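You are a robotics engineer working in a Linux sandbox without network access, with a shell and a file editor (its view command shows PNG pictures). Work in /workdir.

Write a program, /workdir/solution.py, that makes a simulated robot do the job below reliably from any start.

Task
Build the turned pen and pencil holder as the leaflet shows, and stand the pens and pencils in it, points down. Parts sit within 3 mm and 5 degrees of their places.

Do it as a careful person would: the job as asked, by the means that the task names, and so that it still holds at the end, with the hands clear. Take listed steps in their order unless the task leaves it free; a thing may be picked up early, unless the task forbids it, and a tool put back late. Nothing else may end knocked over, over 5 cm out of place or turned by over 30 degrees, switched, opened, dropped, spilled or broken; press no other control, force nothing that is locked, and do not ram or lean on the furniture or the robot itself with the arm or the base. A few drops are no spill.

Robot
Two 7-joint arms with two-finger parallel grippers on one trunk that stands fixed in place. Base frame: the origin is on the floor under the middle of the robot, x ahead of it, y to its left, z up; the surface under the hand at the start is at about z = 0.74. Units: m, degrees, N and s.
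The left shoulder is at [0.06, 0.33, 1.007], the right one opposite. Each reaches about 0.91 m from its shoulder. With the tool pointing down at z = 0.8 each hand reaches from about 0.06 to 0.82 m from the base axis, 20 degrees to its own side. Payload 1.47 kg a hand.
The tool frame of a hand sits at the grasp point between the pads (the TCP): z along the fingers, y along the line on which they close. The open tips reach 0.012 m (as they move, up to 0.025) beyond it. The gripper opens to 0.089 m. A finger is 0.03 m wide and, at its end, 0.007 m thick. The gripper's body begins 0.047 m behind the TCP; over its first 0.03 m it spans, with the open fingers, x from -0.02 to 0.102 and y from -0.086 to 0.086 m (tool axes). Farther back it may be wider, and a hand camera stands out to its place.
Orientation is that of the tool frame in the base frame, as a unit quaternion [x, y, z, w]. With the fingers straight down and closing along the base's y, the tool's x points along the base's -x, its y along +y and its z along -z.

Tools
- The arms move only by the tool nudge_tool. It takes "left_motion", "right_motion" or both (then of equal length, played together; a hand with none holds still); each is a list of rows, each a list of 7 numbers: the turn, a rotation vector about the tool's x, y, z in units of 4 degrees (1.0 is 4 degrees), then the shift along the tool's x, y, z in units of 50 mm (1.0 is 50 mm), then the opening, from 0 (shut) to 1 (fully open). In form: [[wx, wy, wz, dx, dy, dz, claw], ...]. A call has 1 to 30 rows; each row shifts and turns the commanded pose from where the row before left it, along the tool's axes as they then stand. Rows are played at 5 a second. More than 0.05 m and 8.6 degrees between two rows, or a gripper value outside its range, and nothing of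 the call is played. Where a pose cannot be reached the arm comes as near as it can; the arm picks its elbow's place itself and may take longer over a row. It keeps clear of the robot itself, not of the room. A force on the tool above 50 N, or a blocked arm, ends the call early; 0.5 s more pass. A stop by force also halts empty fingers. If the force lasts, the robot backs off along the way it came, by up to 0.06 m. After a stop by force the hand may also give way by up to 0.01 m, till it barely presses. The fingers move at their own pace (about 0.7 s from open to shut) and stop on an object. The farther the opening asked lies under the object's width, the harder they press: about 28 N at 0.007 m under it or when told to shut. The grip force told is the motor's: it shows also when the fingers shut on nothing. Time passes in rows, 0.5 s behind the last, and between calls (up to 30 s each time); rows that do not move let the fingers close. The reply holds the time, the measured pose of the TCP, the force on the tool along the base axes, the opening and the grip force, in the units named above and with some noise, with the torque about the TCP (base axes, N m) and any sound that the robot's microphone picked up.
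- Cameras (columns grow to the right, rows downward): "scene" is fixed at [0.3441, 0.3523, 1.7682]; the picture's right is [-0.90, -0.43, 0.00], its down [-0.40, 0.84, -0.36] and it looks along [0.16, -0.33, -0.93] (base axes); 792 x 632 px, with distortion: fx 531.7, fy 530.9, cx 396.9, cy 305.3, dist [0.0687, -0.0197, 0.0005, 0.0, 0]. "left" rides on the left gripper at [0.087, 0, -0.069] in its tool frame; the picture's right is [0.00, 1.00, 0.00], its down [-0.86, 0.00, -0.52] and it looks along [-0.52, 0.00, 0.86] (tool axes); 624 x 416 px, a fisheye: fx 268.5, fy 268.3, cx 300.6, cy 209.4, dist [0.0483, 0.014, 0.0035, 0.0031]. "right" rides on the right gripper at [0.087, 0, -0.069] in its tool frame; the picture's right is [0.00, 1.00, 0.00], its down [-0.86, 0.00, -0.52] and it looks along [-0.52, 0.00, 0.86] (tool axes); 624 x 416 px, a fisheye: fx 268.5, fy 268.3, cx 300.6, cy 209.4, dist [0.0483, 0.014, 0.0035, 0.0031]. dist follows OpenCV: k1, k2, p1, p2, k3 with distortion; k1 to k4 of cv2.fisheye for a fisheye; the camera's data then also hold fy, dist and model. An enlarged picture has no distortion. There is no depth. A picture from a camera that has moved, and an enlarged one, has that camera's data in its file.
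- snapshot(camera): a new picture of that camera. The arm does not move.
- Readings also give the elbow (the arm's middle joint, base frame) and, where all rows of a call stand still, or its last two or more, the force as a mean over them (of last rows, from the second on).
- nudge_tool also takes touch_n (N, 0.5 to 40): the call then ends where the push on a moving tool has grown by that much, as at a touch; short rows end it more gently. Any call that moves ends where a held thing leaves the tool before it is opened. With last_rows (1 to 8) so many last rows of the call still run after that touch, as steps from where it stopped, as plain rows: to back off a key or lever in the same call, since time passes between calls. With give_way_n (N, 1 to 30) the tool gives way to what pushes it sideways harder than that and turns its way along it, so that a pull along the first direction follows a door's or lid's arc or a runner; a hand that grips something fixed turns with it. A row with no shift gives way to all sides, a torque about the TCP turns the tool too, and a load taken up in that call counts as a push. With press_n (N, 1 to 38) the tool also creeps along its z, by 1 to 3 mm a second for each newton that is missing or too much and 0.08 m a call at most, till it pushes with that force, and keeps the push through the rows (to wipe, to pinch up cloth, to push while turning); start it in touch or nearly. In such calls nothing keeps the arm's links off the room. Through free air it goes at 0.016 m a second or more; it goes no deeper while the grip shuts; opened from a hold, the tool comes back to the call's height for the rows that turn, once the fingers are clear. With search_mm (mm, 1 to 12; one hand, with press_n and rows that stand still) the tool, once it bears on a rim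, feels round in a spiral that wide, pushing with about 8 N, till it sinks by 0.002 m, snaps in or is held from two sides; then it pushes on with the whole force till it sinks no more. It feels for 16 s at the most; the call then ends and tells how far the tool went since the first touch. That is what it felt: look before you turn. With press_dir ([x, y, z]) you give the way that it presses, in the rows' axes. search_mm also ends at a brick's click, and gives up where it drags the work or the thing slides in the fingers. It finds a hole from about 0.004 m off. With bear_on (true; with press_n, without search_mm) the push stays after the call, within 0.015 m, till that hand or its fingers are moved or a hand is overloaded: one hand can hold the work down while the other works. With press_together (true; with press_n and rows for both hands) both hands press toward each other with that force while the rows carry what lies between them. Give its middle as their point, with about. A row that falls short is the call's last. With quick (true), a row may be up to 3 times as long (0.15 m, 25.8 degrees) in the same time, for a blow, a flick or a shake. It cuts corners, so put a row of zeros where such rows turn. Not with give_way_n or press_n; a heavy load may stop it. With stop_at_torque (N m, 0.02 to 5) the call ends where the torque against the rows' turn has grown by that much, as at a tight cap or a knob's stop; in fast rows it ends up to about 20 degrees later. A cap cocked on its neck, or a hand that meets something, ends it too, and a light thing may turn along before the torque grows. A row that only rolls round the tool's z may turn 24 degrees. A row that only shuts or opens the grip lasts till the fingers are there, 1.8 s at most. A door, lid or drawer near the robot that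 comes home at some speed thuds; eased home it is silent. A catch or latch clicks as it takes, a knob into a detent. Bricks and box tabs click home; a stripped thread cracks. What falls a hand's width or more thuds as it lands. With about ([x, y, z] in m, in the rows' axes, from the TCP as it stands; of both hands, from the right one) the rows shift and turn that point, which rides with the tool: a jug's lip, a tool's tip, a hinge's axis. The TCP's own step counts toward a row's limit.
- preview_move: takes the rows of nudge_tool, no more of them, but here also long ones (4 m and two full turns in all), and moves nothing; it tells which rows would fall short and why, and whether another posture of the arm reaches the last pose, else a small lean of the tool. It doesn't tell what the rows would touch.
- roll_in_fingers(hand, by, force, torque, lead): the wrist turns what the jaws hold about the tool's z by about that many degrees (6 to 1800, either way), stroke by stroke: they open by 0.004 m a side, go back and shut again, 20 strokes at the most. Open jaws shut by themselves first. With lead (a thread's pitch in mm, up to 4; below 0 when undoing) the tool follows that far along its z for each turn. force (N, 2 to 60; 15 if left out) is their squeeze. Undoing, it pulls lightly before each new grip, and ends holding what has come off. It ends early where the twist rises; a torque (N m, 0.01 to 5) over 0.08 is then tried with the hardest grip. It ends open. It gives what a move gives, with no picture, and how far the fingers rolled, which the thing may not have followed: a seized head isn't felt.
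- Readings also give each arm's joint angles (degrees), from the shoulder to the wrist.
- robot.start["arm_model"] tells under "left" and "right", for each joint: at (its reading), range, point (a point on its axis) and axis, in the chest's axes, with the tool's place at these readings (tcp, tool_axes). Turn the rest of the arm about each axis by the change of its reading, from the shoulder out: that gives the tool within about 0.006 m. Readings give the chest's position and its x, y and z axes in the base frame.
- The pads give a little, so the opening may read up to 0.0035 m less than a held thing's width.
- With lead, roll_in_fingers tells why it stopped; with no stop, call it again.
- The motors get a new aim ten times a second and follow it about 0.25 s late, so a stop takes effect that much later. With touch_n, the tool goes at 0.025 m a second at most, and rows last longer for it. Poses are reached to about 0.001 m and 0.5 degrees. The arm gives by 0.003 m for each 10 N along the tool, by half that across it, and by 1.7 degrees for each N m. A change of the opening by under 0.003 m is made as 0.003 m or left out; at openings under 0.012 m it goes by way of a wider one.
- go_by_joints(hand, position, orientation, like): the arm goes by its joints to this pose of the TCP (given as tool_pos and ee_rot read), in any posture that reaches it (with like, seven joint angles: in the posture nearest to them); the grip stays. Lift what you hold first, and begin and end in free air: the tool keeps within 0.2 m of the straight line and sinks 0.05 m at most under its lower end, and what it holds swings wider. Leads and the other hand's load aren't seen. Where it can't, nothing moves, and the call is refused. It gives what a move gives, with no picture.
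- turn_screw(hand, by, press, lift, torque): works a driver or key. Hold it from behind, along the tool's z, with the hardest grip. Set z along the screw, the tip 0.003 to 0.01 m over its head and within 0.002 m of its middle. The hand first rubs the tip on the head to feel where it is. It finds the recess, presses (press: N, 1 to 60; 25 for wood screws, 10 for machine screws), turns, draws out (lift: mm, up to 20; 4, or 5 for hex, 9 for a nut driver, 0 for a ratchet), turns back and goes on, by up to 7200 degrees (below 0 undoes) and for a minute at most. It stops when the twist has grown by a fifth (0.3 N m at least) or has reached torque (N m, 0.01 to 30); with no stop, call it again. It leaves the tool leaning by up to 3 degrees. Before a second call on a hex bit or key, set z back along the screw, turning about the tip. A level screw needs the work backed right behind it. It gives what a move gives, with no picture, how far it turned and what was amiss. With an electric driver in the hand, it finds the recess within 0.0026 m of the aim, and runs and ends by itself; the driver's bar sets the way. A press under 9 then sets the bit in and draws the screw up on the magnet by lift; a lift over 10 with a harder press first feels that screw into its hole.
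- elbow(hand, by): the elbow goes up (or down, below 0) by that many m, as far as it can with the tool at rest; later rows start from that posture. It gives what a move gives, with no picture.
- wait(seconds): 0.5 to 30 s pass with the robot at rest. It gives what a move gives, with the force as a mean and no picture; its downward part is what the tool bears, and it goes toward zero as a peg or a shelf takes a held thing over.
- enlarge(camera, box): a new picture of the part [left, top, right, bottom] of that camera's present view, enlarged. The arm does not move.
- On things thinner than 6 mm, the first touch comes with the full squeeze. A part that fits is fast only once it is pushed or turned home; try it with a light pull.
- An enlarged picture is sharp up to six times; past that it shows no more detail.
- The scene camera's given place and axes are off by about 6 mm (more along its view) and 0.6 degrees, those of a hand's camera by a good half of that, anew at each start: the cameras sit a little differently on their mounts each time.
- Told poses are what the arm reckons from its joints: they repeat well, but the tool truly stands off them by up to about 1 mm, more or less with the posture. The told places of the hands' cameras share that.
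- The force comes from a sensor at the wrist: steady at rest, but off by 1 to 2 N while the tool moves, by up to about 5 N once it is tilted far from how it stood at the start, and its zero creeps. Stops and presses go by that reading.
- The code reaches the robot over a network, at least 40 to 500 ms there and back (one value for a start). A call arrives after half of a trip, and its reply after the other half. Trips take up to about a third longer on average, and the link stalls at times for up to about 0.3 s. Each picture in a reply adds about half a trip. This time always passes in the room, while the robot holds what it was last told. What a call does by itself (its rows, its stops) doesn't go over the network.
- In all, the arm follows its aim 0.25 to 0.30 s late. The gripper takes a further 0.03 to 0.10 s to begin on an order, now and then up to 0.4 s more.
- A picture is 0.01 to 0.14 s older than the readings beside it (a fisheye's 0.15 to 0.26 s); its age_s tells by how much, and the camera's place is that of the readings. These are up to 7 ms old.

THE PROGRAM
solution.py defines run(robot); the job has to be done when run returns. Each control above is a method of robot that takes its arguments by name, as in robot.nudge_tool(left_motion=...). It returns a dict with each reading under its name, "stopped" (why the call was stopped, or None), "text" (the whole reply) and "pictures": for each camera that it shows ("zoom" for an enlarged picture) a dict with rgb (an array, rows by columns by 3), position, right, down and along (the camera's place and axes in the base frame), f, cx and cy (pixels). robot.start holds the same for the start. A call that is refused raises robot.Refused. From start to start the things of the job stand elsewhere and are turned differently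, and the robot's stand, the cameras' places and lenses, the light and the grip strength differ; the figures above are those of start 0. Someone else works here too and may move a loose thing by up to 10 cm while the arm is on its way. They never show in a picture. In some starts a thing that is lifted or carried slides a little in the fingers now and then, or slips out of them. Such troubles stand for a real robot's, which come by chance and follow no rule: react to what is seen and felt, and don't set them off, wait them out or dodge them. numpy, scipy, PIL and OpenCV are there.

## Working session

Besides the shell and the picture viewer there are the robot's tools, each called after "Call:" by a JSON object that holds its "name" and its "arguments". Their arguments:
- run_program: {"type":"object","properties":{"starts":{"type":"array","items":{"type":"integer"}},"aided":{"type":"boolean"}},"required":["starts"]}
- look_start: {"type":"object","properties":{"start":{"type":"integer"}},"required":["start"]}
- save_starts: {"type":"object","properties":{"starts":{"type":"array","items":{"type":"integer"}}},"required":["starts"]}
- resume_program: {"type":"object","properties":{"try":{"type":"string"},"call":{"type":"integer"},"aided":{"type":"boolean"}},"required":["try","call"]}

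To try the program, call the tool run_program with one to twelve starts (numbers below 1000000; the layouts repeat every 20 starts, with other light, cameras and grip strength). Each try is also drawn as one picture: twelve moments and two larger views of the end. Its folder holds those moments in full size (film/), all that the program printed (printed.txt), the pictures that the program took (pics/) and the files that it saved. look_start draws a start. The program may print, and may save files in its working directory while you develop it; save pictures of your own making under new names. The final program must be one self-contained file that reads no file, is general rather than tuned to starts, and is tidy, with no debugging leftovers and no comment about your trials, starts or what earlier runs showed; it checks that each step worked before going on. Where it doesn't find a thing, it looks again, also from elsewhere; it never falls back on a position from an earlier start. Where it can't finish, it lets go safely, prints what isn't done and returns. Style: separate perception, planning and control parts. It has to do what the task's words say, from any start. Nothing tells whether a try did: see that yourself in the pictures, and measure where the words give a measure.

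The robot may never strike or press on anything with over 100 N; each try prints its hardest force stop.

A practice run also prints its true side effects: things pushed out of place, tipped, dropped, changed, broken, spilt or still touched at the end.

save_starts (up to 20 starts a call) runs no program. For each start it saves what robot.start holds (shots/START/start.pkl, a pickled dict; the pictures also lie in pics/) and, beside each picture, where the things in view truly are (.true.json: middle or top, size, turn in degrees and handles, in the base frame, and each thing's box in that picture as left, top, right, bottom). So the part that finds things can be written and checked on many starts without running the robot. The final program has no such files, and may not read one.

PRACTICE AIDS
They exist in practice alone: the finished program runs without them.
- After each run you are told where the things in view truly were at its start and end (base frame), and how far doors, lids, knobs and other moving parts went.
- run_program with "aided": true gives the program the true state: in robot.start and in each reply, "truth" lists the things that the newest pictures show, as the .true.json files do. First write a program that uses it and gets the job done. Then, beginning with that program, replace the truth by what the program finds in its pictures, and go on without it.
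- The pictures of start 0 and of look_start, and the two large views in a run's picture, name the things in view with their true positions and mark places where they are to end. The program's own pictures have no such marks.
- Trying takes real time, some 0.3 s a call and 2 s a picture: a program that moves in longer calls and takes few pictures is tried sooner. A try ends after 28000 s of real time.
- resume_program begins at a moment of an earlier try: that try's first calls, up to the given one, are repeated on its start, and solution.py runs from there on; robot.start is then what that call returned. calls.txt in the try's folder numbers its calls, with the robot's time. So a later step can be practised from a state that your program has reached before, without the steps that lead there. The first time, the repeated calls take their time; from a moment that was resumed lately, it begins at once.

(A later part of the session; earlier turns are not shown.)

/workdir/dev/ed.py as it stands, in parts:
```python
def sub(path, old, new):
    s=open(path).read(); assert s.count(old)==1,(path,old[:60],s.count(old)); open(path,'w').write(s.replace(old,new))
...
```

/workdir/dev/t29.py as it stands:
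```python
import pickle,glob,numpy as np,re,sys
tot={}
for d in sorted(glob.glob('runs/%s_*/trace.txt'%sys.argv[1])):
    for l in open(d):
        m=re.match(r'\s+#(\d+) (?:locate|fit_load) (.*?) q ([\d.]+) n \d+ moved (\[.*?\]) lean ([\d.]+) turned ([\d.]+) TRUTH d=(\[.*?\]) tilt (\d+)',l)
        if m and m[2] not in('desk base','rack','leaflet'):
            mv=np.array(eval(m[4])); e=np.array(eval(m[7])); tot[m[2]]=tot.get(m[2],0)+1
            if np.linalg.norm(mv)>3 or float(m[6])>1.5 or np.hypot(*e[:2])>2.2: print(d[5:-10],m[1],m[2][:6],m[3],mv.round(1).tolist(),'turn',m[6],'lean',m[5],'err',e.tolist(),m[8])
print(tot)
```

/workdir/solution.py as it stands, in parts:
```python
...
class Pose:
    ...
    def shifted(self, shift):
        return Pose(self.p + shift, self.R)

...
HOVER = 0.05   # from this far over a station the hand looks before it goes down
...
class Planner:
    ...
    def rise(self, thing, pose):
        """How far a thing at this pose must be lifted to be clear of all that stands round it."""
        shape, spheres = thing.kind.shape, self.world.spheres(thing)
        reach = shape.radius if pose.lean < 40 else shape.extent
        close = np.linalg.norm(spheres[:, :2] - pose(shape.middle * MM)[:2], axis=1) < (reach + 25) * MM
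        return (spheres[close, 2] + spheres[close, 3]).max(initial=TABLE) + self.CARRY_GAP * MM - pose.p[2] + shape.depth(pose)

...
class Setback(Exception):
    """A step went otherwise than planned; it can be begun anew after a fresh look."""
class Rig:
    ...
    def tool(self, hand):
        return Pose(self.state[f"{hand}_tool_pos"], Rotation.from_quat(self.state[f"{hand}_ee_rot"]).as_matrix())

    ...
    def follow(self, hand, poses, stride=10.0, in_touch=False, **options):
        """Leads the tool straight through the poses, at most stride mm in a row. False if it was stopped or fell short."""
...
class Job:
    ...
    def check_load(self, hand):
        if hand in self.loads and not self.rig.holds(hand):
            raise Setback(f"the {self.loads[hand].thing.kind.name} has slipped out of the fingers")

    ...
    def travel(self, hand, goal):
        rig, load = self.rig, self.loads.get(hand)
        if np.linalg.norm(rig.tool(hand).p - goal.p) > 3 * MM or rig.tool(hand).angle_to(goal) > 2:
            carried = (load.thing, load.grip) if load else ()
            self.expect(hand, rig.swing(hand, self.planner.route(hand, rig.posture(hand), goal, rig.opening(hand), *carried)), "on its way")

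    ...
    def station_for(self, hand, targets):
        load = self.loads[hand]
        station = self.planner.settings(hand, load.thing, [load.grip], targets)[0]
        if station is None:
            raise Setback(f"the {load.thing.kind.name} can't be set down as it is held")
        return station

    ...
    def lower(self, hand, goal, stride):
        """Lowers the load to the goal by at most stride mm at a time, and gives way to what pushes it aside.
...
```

```bash
cd /workdir && tail -c +29001 src/30_planning*; echo ------; head -c 20000 src/40_control*
```

```text
------


# ======================================================================================================================
# Control
# ======================================================================================================================

class Setback(Exception):
    """A step went otherwise than planned; it can be begun anew after a fresh look."""


class Rig:
    """The robot's arms and hand cameras."""

    def __init__(self, robot):
        self.robot, self.state = robot, robot.start
        pictures = robot.start["pictures"]
        self.mounts = {hand: self.tool(hand).inverse() @ camera_pose(pictures[hand]) for hand in HANDS}
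        self.lenses = {hand: Lens(pictures[hand]) for hand in HANDS}
        self.aims = {hand: self.tool(hand) for hand in HANDS}
        self.asked_opening = {hand: self.opening(hand) for hand in HANDS}

    def call(self, control, **arguments):
        try:
            reply = getattr(self.robot, control)(**arguments)
        except self.robot.Refused as refusal:
            raise Setback(f"{control} was refused: {refusal}") from None
        self.state = {**self.state, **reply}
        return reply

    def tool(self, hand):
        return Pose(self.state[f"{hand}_tool_pos"], Rotation.from_quat(self.state[f"{hand}_ee_rot"]).as_matrix())

    def eye(self, hand):
        return self.tool(hand) @ self.mounts[hand]

    def posture(self, hand):
        return np.radians(self.state[f"{hand}_joint angles"])

    def opening(self, hand):
        return self.state[f"{hand}_grip_width"] / MM

    def holds(self, hand):
        return self.opening(hand) > self.asked_opening[hand] + 2.5

    def force(self, hand):
        return np.array(self.state[f"{hand}_contact_force"], float)

    def row(self, hand, start=None, end=None):
        step = Pose() if start is None else start.inverse() @ end
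        twist = Rotation.from_matrix(step.R).as_rotvec(degrees=True)
        claw = np.clip(self.asked_opening[hand] / Gripper.FULL_OPENING, 0, 1)
        return [float(value) for value in (*twist / 4, *step.p / 0.05, claw)]

    def arrived(self, hand, goal, reply):
        tool = self.tool(hand)
        there = not reply["stopped"] and np.linalg.norm(tool.p - goal.p) < 10 * MM and tool.angle_to(goal) < 3
        self.aims[hand] = goal if there else tool
        return there

    def follow(self, hand, poses, stride=10.0, in_touch=False, **options):
        """Leads the tool straight through the poses, at most stride mm in a row. False if it was stopped or fell short."""
        path = [self.aims[hand]]
        for pose in poses:
            last = path[-1]
            count = int(np.ceil(max(np.linalg.norm(pose.p - last.p) / (stride * MM), last.angle_to(pose) / 4) - 0.01))
            path += [last.toward(pose, share) for share in np.linspace(0, 1, count + 1)[1:]]
        for first in range(0, len(path) - 1, 28):
            part = path[first:first + 29]
            rows = [self.row(hand, a, b) for a, b in zip(part, part[1:])] + [self.row(hand)] * 2
            if not self.arrived(hand, part[-1], self.call("nudge_tool", **{f"{hand}_motion": rows}, **options)):
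                return False
        if not (in_touch or options):
            self.aims[hand] = self.aims[hand].toward(self.tool(hand), 0.4)
        return True

    def shift(self, hand, way, stride=10.0, **options):
        return self.follow(hand, [self.aims[hand].shifted(way)], stride, **options)

    def swing(self, hand, legs):
        """Goes by the joints through these (tool pose, posture) pairs. False if it was stopped."""
        for goal, posture in legs:
            reply = self.call("go_by_joints", hand=hand, position=goal.p.tolist(), like=np.degrees(posture).tolist(),
                              orientation=Rotation.from_matrix(goal.R).as_quat().tolist())
            if not self.arrived(hand, goal, reply):
                return False
        self.call("wait", seconds=0.5)
        return True

    def set_opening(self, hand, opening):
        self.asked_opening[hand] = opening
        self.call("nudge_tool", **{f"{hand}_motion": [self.row(hand)] * 3})

    def view(self, hand, picture, blockers):
        return View(picture, self.eye(hand), [(Gripper(self.opening(hand)), self.tool(hand)), *blockers])

    def wide_view(self, hand):
        return self.view(hand, self.call("snapshot", camera=hand)["pictures"][hand], ())

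    def close_picture(self, hand, points):
        """An enlarged picture that holds these points, as far as the camera sees them."""
        lens = self.lenses[hand]
        pixels = np.clip(lens.project(self.eye(hand).inverse()(points)), 0, lens.size)
        middle, half = (pixels.min(0) + pixels.max(0)) / 2, max(np.ptp(pixels, axis=0).max() / 2, 45)
        middle = np.clip(middle, 20, lens.size - 20)
        box = np.r_[np.maximum(middle - half, 0), np.minimum(middle + half, lens.size)]
        return self.call("enlarge", camera=hand, box=[int(v) for v in box])["pictures"]["zoom"]

    def close_view(self, hand, shape, pose, margin, blockers=()):
        """An enlarged view of a solid with a margin (mm) round it."""
        points = [pose(circle(shape.radius + margin, z, count=12)[0] * MM) for z in (-margin / 2, shape.height + margin / 2)]
        return self.view(hand, self.close_picture(hand, np.concatenate(points)), blockers)


class Scout:
    """Finds the things with the hand cameras, from wherever the hands are, and keeps the world up to date."""
    SEEN, SURE = 0.35, 0.48   # qualities of a fit

    def __init__(self, rig, world):
        self.rig, self.world = rig, world

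    def calibrate(self, hand):
        """Finds out from its own fingers how the camera sits on the hand."""
        rig, shots = self.rig, []
        for opening in (22, 54, Gripper.FULL_OPENING):
            rig.set_opening(hand, opening)
            outline = Gripper(opening).silhouette()[0]
            around = rig.tool(hand)(np.concatenate([outline + 0.01 * side * axis for axis in (X, Y) for side in (1, -1)]))
            shots.append((rig.close_picture(hand, around), rig.opening(hand)))
        fit = calibrate_mount(rig.mounts[hand], shots)
        if fit.quality > 0.2:
            rig.mounts[hand] = fit.pose

    def sight(self, hand, shape, pose):
        """From 0 to 1, how good a sight this hand's camera has of a solid."""
        points = pose(np.concatenate([circle(shape.radius, z, count=12)[0] for z in (shape.height / 2, shape.height)]) * MM)
        eye, lens = self.rig.eye(hand), self.rig.lenses[hand]
        pixels = lens.project(eye.inverse()(points))
        seen = ((pixels > 0) & (pixels < lens.size * [1, 0.88])).all(1)
        for solid, place in [(Gripper(self.rig.opening(hand)), self.rig.tool(hand)), *self.world.solids()]:
            seen &= ~solid.hides(place, points, eye.p) | (level_distance(place.p, pose.p) < 0.02)
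        return seen.mean() * unit(eye.p - pose.p)[2]

    def cameras_for(self, shape, pose):
        """The hands whose cameras see a solid, the best first."""
        sights = {hand: self.sight(hand, shape, pose) for hand in HANDS}
        return [hand for hand in sorted(HANDS, key=sights.get, reverse=True) if sights[hand] >= 0.5 * max(sights.values())]

    def close_view(self, shape, pose, hand=None):
        return self.rig.close_view(hand or self.cameras_for(shape, pose)[0], shape, pose, 20, self.world.solids())

    def find_leaflet(self, table):
        pose = table.search(standing_pattern(LEAFLET), range(-30, 31, 3), near=((0.9, 0), 400))[0][1]
        self.world.things.append(Thing(LEAFLET, locate(table.views, LEAFLET.shape, pose, (8, 15, 0), (0, 0, 2)).pose))

    def find_holder(self, table):
        """Finds the base again, with all that has been built on it."""
        base = self.world.one(BASE)
        for _, pose in table.search(standing_pattern(BASE), range(0, 180, 10), count=3, near=(base.pose.p, 150)):
            pose = upright(pose.p, base.pose.yaw + wrap(pose.yaw - base.pose.yaw, 180))
            view = self.close_view(BASE.shape, pose)
            view.blockers[1:] = [(t.kind.shape, pose @ base.pose.inverse() @ t.pose) for t in self.world.things if t.placed and t is not base]
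            fit = locate([view], BASE.shape, pose, (10, 10, 1.5), (0, 0, 9))
            if fit.quality > self.SEEN:
                return self.world.move_assembly(base, fit.pose)

    def find_racked(self, table):
        """Finds the rack and the pens that stand in it."""
        world, rack = self.world, self.world.one(RACK)
        places = [(score, kind, pose.shifted(Z * RACK.shape.FLOOR * MM)) for kind in (PEN, PENCIL)
                  for score, pose in table.search(standing_pattern(kind), count=6, apart=25)]
        places.sort(key=lambda place: -place[0])
        pose = table.search(standing_pattern(RACK), range(0, 180, 4), near=((rack.pose if rack else places[0][2]).p, 150))[0][1]
        world.things = [t for t in world.things if t is not rack]
        rack = Thing(RACK, locate(table.views, RACK.shape, pose, (8, 8, 0), (0, 0, 3)).pose)
        world.things.append(rack)
        for score, kind, pose in places:
            in_row = (np.abs(rack.pose.inverse()(pose.p)[:2]) < (0.125, 0.015)).all()
            taken = any(level_distance(pose.p, t.middle) < 0.025 for t in world.things if t.kind.slender)
            if in_row and not taken and score > 0.3 and kind in world.missing():
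                views = (self.close_view(kind.shape, pose, hand) for hand in self.cameras_for(kind.shape, pose))
                if score > 0.7 or any(refine([view], kind, pose, 7).quality > self.SURE for view in views):
                    world.things.append(Thing(kind, pose))

    def find_standing(self, table):
        """Finds the missing parts that stand upright on the table."""
        world, close_views, found = self.world, [], []
        for kind in (kind for kind in world.missing() if not kind.slender):
            places = table.search(standing_pattern(kind), range(0, 180, 10) if kind is BASE else (0,), count=5, apart=50)
            places = [(score, pose) for score, pose in places if not world.occupied(pose.p)]
            for score, pose in places:
                if score < max(0.3, 0.7 * places[0][0]):
                    break
                view = next((v for p, r, v in close_views if level_distance(p, pose.p) < 0.015 and r >= kind.shape.radius), None)
                if view is None:
                    view = self.close_view(kind.shape, pose)
                    close_views.append((pose.p, kind.shape.radius, view))
                fit = recognise([view], kind, pose, kind in world.last_seen)
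                found.append((fit.quality + 0.3 * score, kind, fit))
        for _, kind, fit in sorted(found, key=lambda entry: -entry[0]):
            if fit.quality > (self.SEEN if kind is BASE else self.SURE) and not world.one(kind) and not world.occupied(fit.pose.p):
                world.things.append(Thing(kind, fit.pose, placed=kind is BASE))

    def admit(self, kind, poses, least_quality):
        """Takes a part into the world if a close look shows it at about one of these poses."""
        world, fits = self.world, []
        for hand in self.cameras_for(kind.shape, poses[0]):
            fit = recognise_fallen([self.close_view(kind.shape, poses[0], hand)], kind, poses)
            fits += [fit] if fit.quality > least_quality and world.can_be(kind, fit.pose) else []
        if fits:
            pose = max(fits, key=lambda fit: fit.quality).pose
            thing = Thing(kind, pose.shifted(Z * max(TABLE + kind.shape.depth(pose) - pose.p[2], 0)))
            thing.placed = world.is_seated(thing)
            world.things.append(thing)
        return bool(fits)

    def find_fallen(self, table):
        """Finds the missing parts however they lie, also on their seats."""
        world = self.world
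        for kind in dict.fromkeys(STEPS):
            rejected = []
            while kind in world.missing() and len(rejected) < 3:
                score, poses = table.search_fallen(kind, world.things + rejected, world.last_seen.get(kind, 0.6 * X))
                if score < 0.12:
                    break
                if not self.admit(kind, poses, np.clip(0.9 - score, self.SEEN, self.SURE)):
                    rejected.append(Thing(kind, poses[0]))
            for seat in world.seats(kind):
                if kind in world.missing():
                    self.admit(kind, [seat], self.SURE)

    def take_stock(self, views):
        """Looks for all that is missing from the world."""
        table, world = TableMap(views), self.world
        if not world.one(LEAFLET):
            self.find_leaflet(table)
        if world.one(BASE):
            self.find_holder(table)
        self.find_racked(table)
        self.find_standing(table)
        self.find_fallen(table)

    def look_at(self, hand, thing, shift):
        """The thing's pose in a new enlarged picture, where it is within shift mm of its known one."""
        view = self.rig.close_view(hand, thing.kind.shape, thing.pose, shift + 4, self.world.solids(thing))
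        fit = refine([view], thing.kind, thing.pose, shift)
        if fit.quality < self.SEEN:
            raise Setback(f"the {thing.kind.name} isn't where it was expected")
        return fit.pose

    def look_at_holder(self, hand, member):
        """Corrects the holder's place, and that of one member within it. A member that is amiss counts as lost."""
        world, base = self.world, self.world.one(BASE)
        try:
            pose = self.look_at(hand, member, 8)
            if pose.lean > 3:
                raise Setback(f"the {member.kind.name} sits askew")
        except Setback:
            if member is not base:
                world.lose(member, member.middle)
            raise
        world.move_assembly(member, pose)
        if member is not base:
            with suppress(Setback):
                world.move_assembly(base, self.look_at(hand, base, 4))
            member.pose = pose

    def look_at_load(self, hand, thing, grip):
        """Corrects the grip by what the camera shows between the fingers."""
        tool = self.rig.tool(hand)
        level = upright(tool.p, heading(tool.R[:, 1]) - 90)
        view = self.rig.close_view(hand, thing.kind.shape, tool @ grip.pose, 12)
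        view.change_frame(level)
        hand_pose = level.inverse() @ tool
        fit = fit_load(view, thing.kind, hand_pose @ grip.pose, hand_pose(Z * 0.01))
        if fit.quality < self.SEEN:
            raise Setback(f"the {thing.kind.name} doesn't sit well in the fingers")
        grip.pose, thing.pose = hand_pose.inverse() @ fit.pose, level @ fit.pose


@dataclass
class Load:
    """What a hand holds, how, and where it was taken from."""
    thing: Thing
    grip: Grip
    origin: Pose


class Job:
    LOOKOUTS = [((0.42, 0.47, 0), (0.50, 0.20, -10)), ((0.36, 0.25, -20), (0.60, 0.32, 10))]   # x, y and azimuth
    LOOKOUT_HEIGHT, LOOKOUT_TILT = 1.10, 30
    MOST_ATTEMPTS = 10

    def __init__(self, robot):
        self.rig, self.world = Rig(robot), World()
        self.scout, self.planner = Scout(self.rig, self.world), Planner(robot.start, self.world)
        self.loads = {}

    # ---- Getting about -----------------------------------------------------------------------------------------------

    def lookout(self, hand, x, y, azimuth):
        side = 1 if hand == "left" else -1
        return Pose((x, side * y, self.LOOKOUT_HEIGHT), leaning_tool(side * azimuth, self.LOOKOUT_TILT))

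    def check_load(self, hand):
        if hand in self.loads and not self.rig.holds(hand):
            raise Setback(f"the {self.loads[hand].thing.kind.name} has slipped out of the fingers")

    def expect(self, hand, arrived, where):
        self.check_load(hand)
        if not arrived:
            raise Setback(f"the {hand} hand was held up {where}")

    def travel(self, hand, goal):
        rig, load = self.rig, self.loads.get(hand)
        if np.linalg.norm(rig.tool(hand).p - goal.p) > 3 * MM or rig.tool(hand).angle_to(goal) > 2:
            carried = (load.thing, load.grip) if load else ()
            self.expect(hand, rig.swing(hand, self.planner.route(hand, rig.posture(hand), goal, rig.opening(hand), *carried)), "on its way")

    def park(self, hand):
        self.travel(hand, self.lookout(hand, *self.LOOKOUTS[0][0]))

    def prepare(self):
        """Brings the arms into their working posture and calibrates the cameras."""
        for hand in HANDS:
            home = self.lookout(hand, *self.LOOKOUTS[0][0])
            self.expect(hand, self.rig.swing(hand, [(home, self.planner.arms[hand].solve([home])[0][0])]), "on its way")
        for hand in HANDS:
            self.scout.calibrate(hand)

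    def survey(self):
        """Finds all loose things anew, from further places if some are missing."""
        views = []
        for spots in self.LOOKOUTS:
            for spot in spots:
                for hand in HANDS:
                    self.travel(hand, self.lookout(hand, *spot))
                views += [self.rig.wide_view(hand) for hand in HANDS]
            self.world.things = [t for t in self.world.things if t.placed or t.kind in (RACK, LEAFLET)]
            self.scout.take_stock(views)
            if not self.world.missing():
                break
        self.world.current = True

    # ---- Taking ------------------------------------------------------------------------------------------------------

    def reach_for(self, plan):
        """Brings the open fingers round the thing, steered by two looks at it."""
        rig, hand, thing = self.rig, plan.hand, plan.thing
        thing.pose = plan.station.tool @ plan.grip.pose
        rig.set_opening(hand, plan.grip.opening)
        self.travel(hand, plan.station.tool.shifted(Z * HOVER))
        thing.pose = self.scout.look_at(hand, thing, 10)
        goal = thing.pose @ plan.grip.pose.inverse()
        between_pads = unit(Z - goal.R[2, 1] * goal.R[:, 1])
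        rig.follow(hand, [goal.shifted(between_pads * HOVER * 0.8)])
        if not rig.follow(hand, [goal], 5, touch_n=6) and np.linalg.norm(rig.tool(hand).p - goal.p) > 4 * MM:
            raise Setback(f"the fingers met something beside the {thing.kind.name}")
        thing.pose = self.scout.look_at(hand, thing, 3)
        if thing.kind.slender and not thing.stands:
            rig.shift(hand, -Z * 5 * MM, 1, touch_n=3)
            rig.follow(hand, [rig.tool(hand).shifted(Z * 0.5 * MM)], in_touch=True)

    def grasp(self, plan):
        rig, hand, thing = self.rig, plan.hand, plan.thing
        self.reach_for(plan)
        rig.set_opening(hand, max(plan.grip.width - 9, 0))
        if abs(rig.opening(hand) - plan.grip.width) > 3:
            raise Setback(f"the fingers missed the {thing.kind.name}")
        held = centred(rig.tool(hand).inverse() @ thing.pose)
        self.loads[hand] = Load(thing, replace(plan.grip, pose=held), thing.pose)

    def take(self, plan):
        self.park(other_hand(plan.hand))
        self.grasp(plan)
        rise = max(self.planner.rise(plan.thing, plan.thing.pose), 0.02)
        self.expect(plan.hand, self.rig.shift(plan.hand, Z * rise), "when lifting")

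    def release(self, hand):
        load = self.loads.pop(hand)
        load.thing.pose = self.rig.tool(hand) @ load.grip.pose
        self.rig.set_opening(hand, load.grip.release)

    def station_for(self, hand, targets):
        load = self.loads[hand]
        station = self.planner.settings(hand, load.thing, [load.grip], targets)[0]
        if station is None:
            raise Setback(f"the {load.thing.kind.name} can't be set down as it is held")
        return station

    def hand_over(self, giver):
        """Holds a pen upright and lets the other hand take it by its top; returns that hand."""
        rig, world, load = self.rig, self.world, self.loads[giver]
        self.scout.look_at_load(giver, load.thing, load.grip)
        offering = self.planner.offering(giver, load.thing, loa
```

```bash
cd /workdir && tail -c +20001 src/40_control*; cat dev/rec.py; cat dev/drop.py; cat dev/build.py; cat dev/tr.sh
```

```text
d.grip)
        if offering is None:
            raise Setback(f"the {load.thing.kind.name} can't be held up")
        self.travel(giver, offering)
        load.thing.pose = rig.tool(giver) @ load.grip.pose
        plan = self.planner.take_over(load.thing, giver, rig.tool(giver))
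        if plan is None:
            raise Setback(f"the other hand can't take the {load.thing.kind.name}")
        with world.supposing(world.things + [Thing(HAND, rig.tool(giver))]):
            self.grasp(plan)
        self.release(giver)
        self.expect(giver, rig.shift(giver, -Planner.DRAW_BACK * rig.tool(giver).R[:, 2], 20), "when drawing back")
        self.park(giver)
        return plan.hand

    # ---- Setting down ------------------------------------------------------------------------------------------------

    def lower(self, hand, goal, stride):
        """Lowers the load to the goal by at most stride mm at a time, and gives way to what pushes it aside.

        False if it sticks on the way."""
        rig, idle = self.rig, self.rig.force(hand)
        for _ in range(40):
            push, off = rig.force(hand) - idle, rig.tool(hand).p - goal.p
            if off[2] < 0.7 * MM or push[2] > (1.5 if off[2] < 2 * MM else 7):
                break
            aside = 0.35 * MM * push if np.hypot(*push[:2]) > 1.2 else -0.6 * off
            step = min(off[2], (2.5 if push[2] > 1 else stride) * MM)
            self.expect(hand, rig.shift(hand, aside * (1, 1, 0) - Z * step, 5, in_touch=True), "when lowering")
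        if (rig.force(hand) - idle)[2] > 1.5:
            rig.follow(hand, [rig.tool(hand)], in_touch=True)
        return rig.tool(hand).p[2] - goal.p[2] < 2 * MM

    def set_down(self, hand, targets):
        """Puts the load down at one of these poses away from the holder."""
        rig, thing = self.rig, self.loads[hand].thing
        goal = self.station_for(hand, targets).tool
        self.travel(hand, goal.shifted(Z * max(self.planner.rise(thing, goal @ self.loads[hand].grip.pose), HOVER)))
        if rig.follow(hand, [goal.shifted(Z * 0.006)], 5, touch_n=4):
            self.lower(hand, goal.shifted(-Z * 0.004), 2)
        self.check_load(hand)
        self.release(hand)
        rig.shift(hand, Z * HOVER)

    def stand_off(self, hand, goal):
        """A pose short of the goal from which the camera sees the support past the load."""
        load = self.loads[hand]
        tool = goal.shifted(Z * self.planner.rise(load.thing, goal @ load.grip.pose)
                            + np.cross(goal.R[:, 1], Z) * (load.thing.kind.shape.radius + 35) * MM)
        gripper, spheres = Gripper(load.grip.width), self.world.spheres(load.thing)
        while clearance(tool, gripper, spheres, (load.thing.kind.shape, load.grip.pose)) < Planner.CARRY_GAP:
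            tool = tool.shifted(Z * 0.01)
        return tool

    def fit_in(self, hand):
        """Sets the load on its seat, and checks that it sits there."""
        rig, world, load = self.rig, self.world, self.loads[hand]
        thing, grip, kind = load.thing, load.grip, load.thing.kind
        self.scout.look_at_load(hand, thing, grip)
        station, support = self.station_for(hand, self.planner.seat_targets(kind)), world.support(kind)
        target = station.tool @ grip.pose
        lift = Z * (target.p[2] - world.nearest_seat(kind, target).p[2])
        self.travel(hand, self.stand_off(hand, station.tool))
        self.scout.look_at_load(hand, thing, grip)
        self.scout.look_at_holder(hand, support)
        seat = world.nearest_seat(kind, target)
        target = seat.shifted(lift)
        mouth = support.pose.p[2] + (TOP.shape.FACE if kind.slender else support.kind.shape.height) * MM
        entry, goal = Z * (mouth - target.p[2]), target @ grip.pose.inverse()
        over = Pose([*goal.p[:2], rig.aims[hand].p[2]], goal.R)
        self.expect(hand, rig.follow(hand, [over, goal.shifted(entry + Z * 0.008)], 15), "over the holder")
        self.scout.look_at_load(hand, thing, grip)
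        goal = target @ grip.pose.inverse()
        self.expect(hand, rig.follow(hand, [goal.shifted(entry + Z * 0.003)]), "over the holder")
        stages = [(goal.shifted(entry - Z * 0.02), 5), (goal, 15)] if kind.slender else [(goal, 3)]
        if not all(self.lower(hand, *stage) for stage in stages):
            rig.follow(hand, [over])
            raise Setback(f"the {kind.name} doesn't go home")
        self.check_load(hand)
        self.release(hand)
        rig.shift(hand, Z * HOVER)
        thing.pose = seat
        thing.pose = self.scout.look_at(hand, thing, 3)
        if not world.is_seated(thing):
            raise Setback(f"the {kind.name} doesn't sit right")
        thing.placed = True

    # ---- The job -----------------------------------------------------------------------------------------------------

    def advance(self, kind):
        """Makes one move toward getting a part of this kind seated."""
        loose = sorted(self.world.all(kind, placed=False), key=lambda t: (not t.stands, t.pose.p[0]))
        if not loose:
            raise Setback(f"the {kind.name} can't be found")
        plan = next(filter(None, map(self.planner.plan, loose)), None) or self.planner.make_way(loose[0])
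        if plan is None:
            raise Setback(f"the {kind.name} can't be reached")
        self.planner.failed.append(plan)
        self.take(plan)
        if plan.purpose == MOVE:
            self.set_down(plan.hand, plan.targets)
            self.world.current = False
        else:
            self.fit_in(self.hand_over(plan.hand) if plan.purpose == HAND_OVER else plan.hand)
        self.planner.failed.pop()

    def put_back(self, hand):
        """Sets the load down where it came from or on a free spot; failing that, right below the hand."""
        rig, load = self.rig, self.loads[hand]
        choices = [resting_poses(load.thing, spot) for spot in self.world.free_spots(load.thing)]
        if load.origin.lean < 8 and load.origin.p[2] < TABLE + 0.012:
            choices.insert(0, attitudes(load.thing.kind, load.origin))
        for targets in choices:
            with suppress(Setback):
                self.park(other_hand(hand))
                return self.set_down(hand, targets)
            if not rig.holds(hand):
                return None
        rig.shift(hand, Z * (TABLE - rig.tool(hand).p[2]), 5, touch_n=4)
        return self.release(hand)

    def free_hands(self):
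        """Gets both hands empty and away from the things."""
        rig = self.rig
        if len(self.loads) == 2 and all(map(rig.holds, HANDS)):
            self.release(next(iter(self.loads)))
        for hand in sorted(HANDS, key=lambda hand: hand in self.loads and rig.holds(hand)):
            if hand in self.loads and rig.holds(hand):
                self.put_back(hand)
            if hand in self.loads:
                self.world.lose(self.loads.pop(hand).thing, rig.tool(hand).p)
            if rig.holds(hand):
                rig.set_opening(hand, min(rig.opening(hand) + 8, Gripper.FULL_OPENING))
            rig.shift(hand, Z * np.clip(self.LOOKOUT_HEIGHT - rig.tool(hand).p[2], 0, HOVER))

    def work_on(self, kind):
        """Seats the parts of this kind, as far as that can be done."""
        world, attempts = self.world, 0
        while kind in world.undone() and attempts < self.MOST_ATTEMPTS:
            steps_left = len(world.undone())
            try:
                if not world.current:
                    self.survey()
                if kind in world.undone() and not world.support(kind):
                    return
                if kind in world.undone():
                    self.advance(kind)
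            except Setback as setback:
                print(f"Setback: {setback}.")
                world.current = False
                with suppress(Setback):
                    self.free_hands()
            attempts = 0 if len(world.undone()) < steps_left else attempts + 1

    def build(self):
        self.prepare()
        for kind in dict.fromkeys(STEPS):
            self.work_on(kind)
        for hand in HANDS:
            with suppress(Setback):
                self.park(hand)
        undone = ", ".join(kind.name for kind in self.world.undone())
        print(f"Not in place: {undone}." if undone else "The holder is built and the pens and pencils stand in it.")


def run(robot):
    Job(robot).build()


# ---- development recorder -------------------------------------------------------------------------------------------
import os, pickle, time, traceback
_LOG = open('trace.txt', 'w'); _S = dict(n=0, rig=None, truth=None, fits=[], tables=[], frame=Pose())
def _log(*a):
    print(*[np.round(x, 2).tolist() if isinstance(x, np.ndarray) else round(float(x), 2) if isinstance(x, (float, np.floating)) else x for x in a], file=_LOG, flush=True)
def _n(): return '#%d' % _S['n']
_call = Rig.call
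def _rcall(self, control, **kw):
    _S['rig'] = self; _S['n'] += 1
    try: r = _call(self, control, **kw)
    except Setback as e: _S['n'] -= 1; _log(' ', _n(), 'REFUSED', e); raise
    if r.get('truth') and r.get('pictures'): _S['truth'] = r['truth']
    if r.get('stopped'): _log(' ', _n(), 'STOPPED', r['stopped'][:110])
    for line in r['text'].split('\n'):
        if any(w in line.lower() for w in ('sound', 'thud', 'click', 'heard')): _log(' ', _n(), 'TEXT', line[:200])
    return r
Rig.call = _rcall
_follow = Rig.follow
def _rfollow(self, hand, poses, stride=10.0, **o):
    p0 = self.tool(hand).p; ok = _follow(self, hand, poses, stride, **o); t = self.tool(hand)
    _log(' ', _n(), 'move', hand[0], '%.1fmm' % (np.linalg.norm(poses[-1].p - p0) / MM), 'err', (t.p - poses[-1].p) / MM, t.angle_to(poses[-1]), 'F', self.force(hand), '' if ok else 'NOT OK', o or '')
    return ok
Rig.follow = _rfollow
_swing = Rig.swing
def _rswing(self, hand, legs):
    c = self.state['clock']; ok = _swing(self, hand, legs); t = self.tool(hand)
    _log(' ', _n(), 'swing', hand[0], len(legs), 'legs %.1fs' % (self.state['clock'] - c), 'top %.3f' % max(l[0].p[2] for l in legs), 'to', np.round(t.p, 3).tolist(), 'err', (t.p - legs[-1][0].p) / MM, t.angle_to(legs[-1][0]), '' if ok else 'NOT OK', np.round(np.degrees(self.posture(hand))).astype(int), 'off', np.degrees(np.abs(self.posture(hand) - legs[-1][1]).max()))
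    return ok
Rig.swing = _rswing
_NAMES = {id(k.shape): k.name for k in (BASE, *STEPS, RACK, LEAFLET)}
def _truth_error(name, shape, pose):
    tn = {'pen': 'turned pen', 'pencil': 'green pencil', 'rack': 'drying block'}.get(name, name)
    T = [t for t in _S['truth'] or [] if t['name'] == tn]
    if not T: return ''
    c = pose(Z * shape.height / 2 * MM); t = min(T, key=lambda t: np.linalg.norm(c - t['centre']))
    return 'TRUTH d=%s tilt %s' % (np.round((c - t['centre']) / MM, 1).tolist(), t['tilt']) + (' dyaw %.1f' % wrap(pose.yaw - t['yaw'], 120) if name in ('drilled top', 'desk base') else '')
def _record(tag, views, shape, pose, fit, extra=''):
    name = _NAMES.get(id(shape), '?'); w = _S['frame'] @ fit.pose if fit.pose.p[2] < 0.5 else fit.pose
    _log(' ', _n(), tag, name, 'q', fit.quality, 'n', fit.count, 'moved', (fit.pose.p - pose.p) / MM, 'lean', w.lean, 'turned', fit.pose.angle_to(pose), _truth_error(name, shape, w), extra)
    for v in views if len(views) <= 2 else ():
        im = np.clip(255 * (v.rgb / 255) ** 0.75, 0, 255).astype(np.uint8)[:, :, ::-1].copy()
        for u in v.project(shape.edges(fit.pose, v.pose.p, v.blockers)[0]):
            if np.abs(u).max() < 3000: cv2.circle(im, (int(round(u[0])), int(round(u[1]))), 1, (255, 255, 0), -1)
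        cv2.putText(im, '%d %s q%.2f' % (v.n, name, fit.quality), (5, 20), 0, .7, (0, 255, 255), 2)
        cv2.imwrite('fit_%03d_%s.jpg' % (v.n, name.replace(' ', '_')), im)
        _S['fits'].append(dict(n=v.n, at=_S['n'], tag=tag, name=name, q=fit.quality, cam=(v.pose.p, v.pose.R), start=(pose.p, pose.R), fit=(fit.pose.p, fit.pose.R), truth=_S['truth'], blockers=_blk(v)))
def _blk(v): return [(_NAMES.get(id(s)) or s.half * 2, p.p, p.R) for s, p in v.blockers]
def _wrap_fit(fname, by_kind):
    inner = globals()[fname]
    def outer(views, what, pose, *a, **kw):
        depth = _S.get('depth', 0); _S['depth'] = depth + 1
        try: fit = inner(views, what, pose, *a, **kw)
        finally: _S['depth'] = depth
        if depth == 0: _record(fname, views if isinstance(views, list) else [views], what.shape if by_kind else what, pose[0] if isinstance(pose, list) else pose, fit)
        return fit
    globals()[fname] = outer
_wrap_fit('locate', False)
for _f in ('refine', 'recognise', 'fit_load', 'recognise_fallen'):
    if _f in globals(): _wrap_fit(_f, True)
_vi = View.__init__
def _rvi(self, *a, **kw): _vi(self, *a, **kw); self.n = _S['n']
View.__init__ = _rvi
_cf = View.change_frame
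def _rcf(self, frame): _S['frame'] = frame; _cf(self, frame)
View.change_frame = _rcf
_ts = Scout.take_stock
def _rts(self, views, *a):
    _S['tables'].append(dict(n=_S['n'], views=[dict(n=v.n, cam=(v.pose.p, v.pose.R), blockers=_blk(v)) for v in views], truth=_S['truth'], things=[(t.kind.name, t.pose.p, t.pose.R, t.placed) for t in self.world.things]))
    t = time.time(); _ts(self, views, *a); _log(_n(), 'STOCK', len(views), 'views, missing', [k.name for k in self.world.missing()], '%.0fs' % (time.time() - t))
Scout.take_stock = _rts
_sr = TableMap.search_fallen
def _rsr(self, kind, *a):
    score, poses = _sr(self, kind, *a); pose = poses[0]; _log(' ', _n(), 'fallen', kind.name, len(poses), score, np.round(pose(kind.shape.middle * MM), 3).tolist(), 'lean', pose.lean, _truth_error(kind.name, kind.shape, pose)); return score, poses
TableMap.search_fallen = _rsr
_take = Job.take
def _rtake(self, r):
    _log(_n(), 'PLAN', r.thing.kind.name, r.purpose, np.round(r.thing.middle, 3).tolist(), 'lean %.0f' % r.thing.pose.lean, 'cost', r.cost, r.hand, 'tilt %.0f' % (180 - r.station.tool.lean), 'az %.0f' % heading(np.cross(Z, r.station.tool.R[:, 1])), 't=%.0f' % self.rig.state['clock'])
    return _take(self, r)
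Job.take = _rtake
_si = Setback.__init__
def _rsi(self, *a): Exception.__init__(self, *a); _log(_n(), 'SETBACK', *a)
Setback.__init__ = _rsi
_is = World.is_seated
def _ris(self, thing):
    ok = _is(self, thing)
    if self.support(thing.kind) and self.seats(thing.kind): _log(_n(), 'SEATED' if ok else 'UNSEATED', thing.kind.name, (thing.pose.p - self.nearest_seat(thing.kind, thing.pose).p) / MM, thing.pose.lean)
    return ok
World.is_seated = _ris
_run = run
def run(robot):
    try: _run(robot)
    except Exception: _log(traceback.format_exc()); print(traceback.format_exc()[-200:])
    T = robot.snapshot(camera='scene').get('truth')
    if T:
        B = [t for t in T if t['name'] == 'desk base']
        if B:
            b = upright(B[0]['centre'], B[0]['yaw']); o = []
            for k in (*STACK, DISH):
                for t in T:
                    if t['name'] == k.name: d = b.inverse()(t['centre']) / MM - X * (52 if k is DISH else -38); o.append('%s %.1f/%.0f' % (k.name[:4], np.hypot(*d[:2]), d[2]) + (' t%d' % t['tilt'] if t['tilt'] else '') + (' y%.0f' % wrap(t['yaw'] - b.yaw, 120) if k is TOP else ''))
            o += ['%s%.0f/%d' % (t['name'][0], (t['centre'][2] - b.p[2]) / MM, t['tilt']) for t in T if t['name'] in ('turned pen', 'green pencil')]
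            _log('END', *o)
    pickle.dump(_S['fits'], open('fits.pkl', 'wb')); pickle.dump(_S['tables'], open('tables.pkl', 'wb'))

# ---- development: let go of some loads on the way, to practise recovery ----------------------------------------------
_DROP = dict(kinds={k: 1 for k in STEPS}, rng=None, job=None)
_ji = Job.__init__
def _dji(self, robot): _ji(self, robot); _DROP['job'] = self; _DROP['rng'] = np.random.default_rng(int(abs(self.rig.mounts['left'].p[0] + robot.start['pictures']['scene']['position'][0]) * 1e6))
Job.__init__ = _dji
_dsw = Rig.swing
def _dswing(self, hand, legs):
    load = _DROP['job'].loads.get(hand)
    if load and _DROP['kinds'].get(load.thing.kind, 0) > 0 and _DROP['rng'].random() < 0.7:
        _DROP['kinds'][load.thing.kind] -= 1
        pts = [self.tool(hand)] + [l[0] for l in legs]; d = np.r_[0, np.cumsum([np.linalg.norm(a.p - b.p) for a, b in zip(pts, pts[1:])])]
        at = _DROP['rng'].uniform(0.05, 1) * d[-1]; k = int(np.searchsorted(d, at)) - 1
        _dsw(self, hand, legs[:k]) if k else None
        asked = self.asked_opening[hand]; a = self.aims[hand]; b = a.toward(pts[k + 1], (at - d[k]) / (d[k + 1] - d[k]))
        n = int(max(np.linalg.norm(b.p - a.p) / 0.025, a.angle_to(b) / 6)) + 1; path = [a.toward(b, s) for s in np.linspace(0, 1, n + 1)]
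        rows = [self.row(hand, u, v) for u, v in zip(path, path[1:])]; rows[-1][6] = min(1, (load.grip.width + 9) / 89)
        self.call('nudge_tool', **{hand + '_motion': rows + [[0] * 6 + [rows[-1][6]]] * 6}); self.aims[hand] = self.tool(hand)
        _log(_n(), 'DROPPED', load.thing.kind.name, np.round((self.tool(hand) @ load.grip.pose).p, 3).tolist())
        self.set_opening(hand, asked); return False
    return _dsw(self, hand, legs)
Rig.swing = _dswing
import glob,sys
src=''.join(open(f).read() for f in sorted(glob.glob('/workdir/src/*.py')))
open('/workdir/dev/sol.py','w').write(src)
if len(sys.argv)>1:
    extra='' if sys.argv[1]=='final' else ''.join(open('/workdir/dev/'+f).read() for f in sys.argv[1:])
    open('/workdir/solution.py','w').write(src+extra)
#!/bin/bash
# usage: tr.sh RUNPREFIX  -> condensed trace
for d in /workdir/runs/$1*; do echo "== $(basename $d)"; grep -E "SETBACK|DROPPED|REFUSED|left the tool|UNSEATED|END|Error|File|PLAN.*(move|hand over)|missing \['" $d/trace.txt | sed -E 's/ moved \[[^]]*\]//; s/ turned [0-9.]+//; s/recognise_fallen/rf/; s/STOPPED.*left the tool.*/SLIP/; s/TRUTH //' | cut -c1-${2:-150}; done
```

View /workdir/start0/pics/000_scene.png

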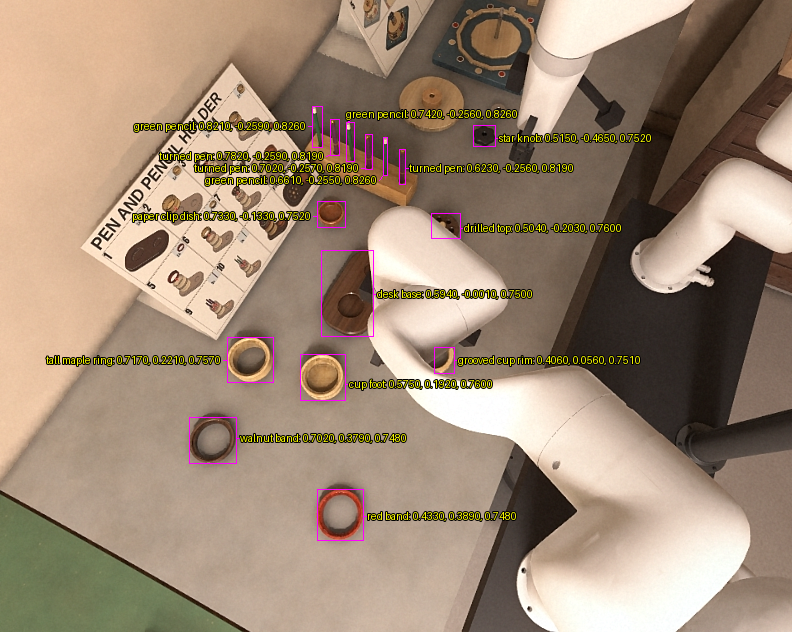

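```bash
cd /workdir && dev/tr.sh 022; python3 dev/t29.py 022 | head -30; ls runs | tail -30; ls runs/022_start61 | head -20; du -sh runs; df -h /workdir | tail -1
```

```text
== 022_start41
END cup  0.3/23 waln 0.3/47 tall 0.3/67 red  1.3/88 groo 0.3/102 dril 1.6/119 y0 pape 1.0/17 t92/0 g100/1 t92/0 g100/0 t92/0 g100/1
== 022_start46
END cup  0.5/23 waln 0.8/47 tall 0.5/67 red  0.5/88 groo 1.4/102 dril 1.5/119 y0 pape 0.5/17 t92/0 g100/0 t92/0 g100/1 t92/0 g100/0
== 022_start50
#39 UNSEATED cup foot [-164.98, 5.8, -13.31] 0.15
END cup  1.1/23 waln 0.3/47 tall 0.7/67 red  1.2/88 groo 1.2/102 dril 1.9/119 y0 pape 1.0/17 t92/0 g100/1 t92/1 g100/1 t92/0 g100/0
== 022_start53
#109 SETBACK the tall maple ring isn't where it was expected
END cup  0.5/23 waln 0.5/47 tall 0.5/67 red  1.2/88 groo 1.2/102 dril 1.2/119 y0 pape 0.8/17 t92/1 g100/1 t92/0 g100/1 t92/0 g100/0
== 022_start58
#222 SETBACK the drilled top isn't where it was expected
END cup  0.8/23 waln 0.3/47 tall 0.3/67 red  0.3/88 groo 0.8/102 dril 0.3/119 y0 pape 0.6/17 t92/0 g100/1 t92/1 g100/1 t92/1 g100/1
== 022_start59
END cup  0.4/23 waln 0.9/47 tall 0.4/67 red  0.4/88 groo 0.9/102 dril 1.1/119 y-1 pape 0.6/17 t92/1 g100/1 t92/0 g100/1 t92/1 g100/0
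== 022_start60
END cup  0.1/23 waln 0.1/47 tall 0.1/67 red  0.1/88 groo 0.1/102 dril 0.1/119 y0 pape 1.2/17 t92/1 g100/1 t92/1 g100/0 t92/0 g100/1
== 022_start61
  #349 SLIP
#349 SETBACK the pen has slipped out of the fingers
#369 UNSEATED pen [147.14, -200.92, -22.25] 90.89
#369 PLAN pen hand over [0.651, -0.14, 0.746] lean 91 cost 9.56 right tilt 41 az 5 t=488
END cup  0.7/23 waln 1.2/47 tall 0.7/67 red  0.3/88 groo 0.7/102 dril 0.3/119 y-1 pape 0.2/17 t92/0 g100/1 t92/0 g100/1 t92/1 g100/0
022_start46 195 groove 0.65 [0.0, -0.3, -3.4] turn 0.79 lean 0.9 err [0.2, 0.4, -0.6] 1
022_start60 213 drille 0.62 [0.1, 0.0, 0.1] turn 4.27 lean 0.12 err [0.5, 0.0, 0.7] 0
022_start61 213 drille 0.64 [0.6, 0.0, -0.3] turn 3.09 lean 0.56 err [-0.3, 0.0, 0.0] 1
022_start61 391 pen 0.51 [0.6, -1.0, -2.9] turn 2.27 lean 93.72 err [0.6, 0.4, -0.1] 95
{'cup foot': 24, 'walnut band': 24, 'tall maple ring': 24, 'red band': 24, 'grooved cup rim': 24, 'drilled top': 24, 'paper clip dish': 24, 'pen': 74, 'pencil': 72}
015_start0
015_start2
016_start40
016_start42
016_start43
017_start43
017_start45
017_start47
017_start49
018_start41
018_start44
018_start46
018_start48
018_start50
018_start51
018_start52
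018_start53
018_start54
018_start55
018_start56
018_start57
021_start54
022_start41
022_start46
022_start50
022_start53
022_start58
022_start59
022_start60
022_start61
calls.txt
film
film.png
fit_027_pen.jpg
fit_028_pencil.jpg
fit_029_pen.jpg
fit_030_desk_base.jpg
fit_031_cup_foot.jpg
fit_032_walnut_band.jpg
fit_033_grooved_cup_rim.jpg
fit_033_tall_maple_ring.jpg
fit_034_red_band.jpg
fit_035_grooved_cup_rim.jpg
fit_036_drilled_top.jpg
fit_037_paper_clip_dish.jpg
fit_046_cup_foot.jpg
fit_049_cup_foot.jpg
fit_052_cup_foot.jpg
fit_057_cup_foot.jpg
fit_058_desk_base.jpg
4.5G	runs
/dev/vda        252G  6.2G   75G   8% /
```

```bash
cd /workdir && cat dev/ed.py && cp -r src dev/src_v4 && cd dev && python3 - <<'E'
from ed import *
sub(C, '''        goal = self.station_for(hand, targets).tool
        self.travel(hand, goal.shifted(Z * max(self.planner.rise(thing, goal @ self.loads[hand].grip.pose), HOVER)))
        if rig.follow(hand, [goal.shifted(Z * 0.006)], 5, touch_n=4):
            self.lower(hand, goal.shifted(-Z * 0.004), 2)
        self.check_load(hand)
''', '''        goal = self.station_for(hand, targets).tool
        above = goal.shifted(Z * max(self.planner.rise(thing, goal @ self.loads[hand].grip.pose), HOVER))
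        self.travel(hand, above)
        if rig.follow(hand, [goal.shifted(Z * 0.006)], 5, touch_n=4):
            self.lower(hand, goal.shifted(-Z * 0.004), 2)
        elif rig.tool(hand).p[2] > goal.p[2] + 0.02:
            rig.follow(hand, [above])
            raise Setback(f"the {thing.kind.name} met something on its way down")
        self.check_load(hand)
''')
E
cd /workdir && python3 dev/build.py rec.py drop.py && python3 -c "import ast;ast.parse(open('solution.py').read())"
```

```text
def sub(path, old, new):
    s=open(path).read(); assert s.count(old)==1,(path,old[:60],s.count(old)); open(path,'w').write(s.replace(old,new))
def between(path, a, b, new):
    s=open(path).read(); i=s.index(a); j=s.index(b,i) if b else len(s); open(path,'w').write(s[:i]+new+s[j:])
H,M,P,L,C,R=['/workdir/'+f for f in('src/00_head.py','src/10_models.py','src/20_perception.py','src/30_planning.py','src/40_control.py','dev/rec.py')]
```

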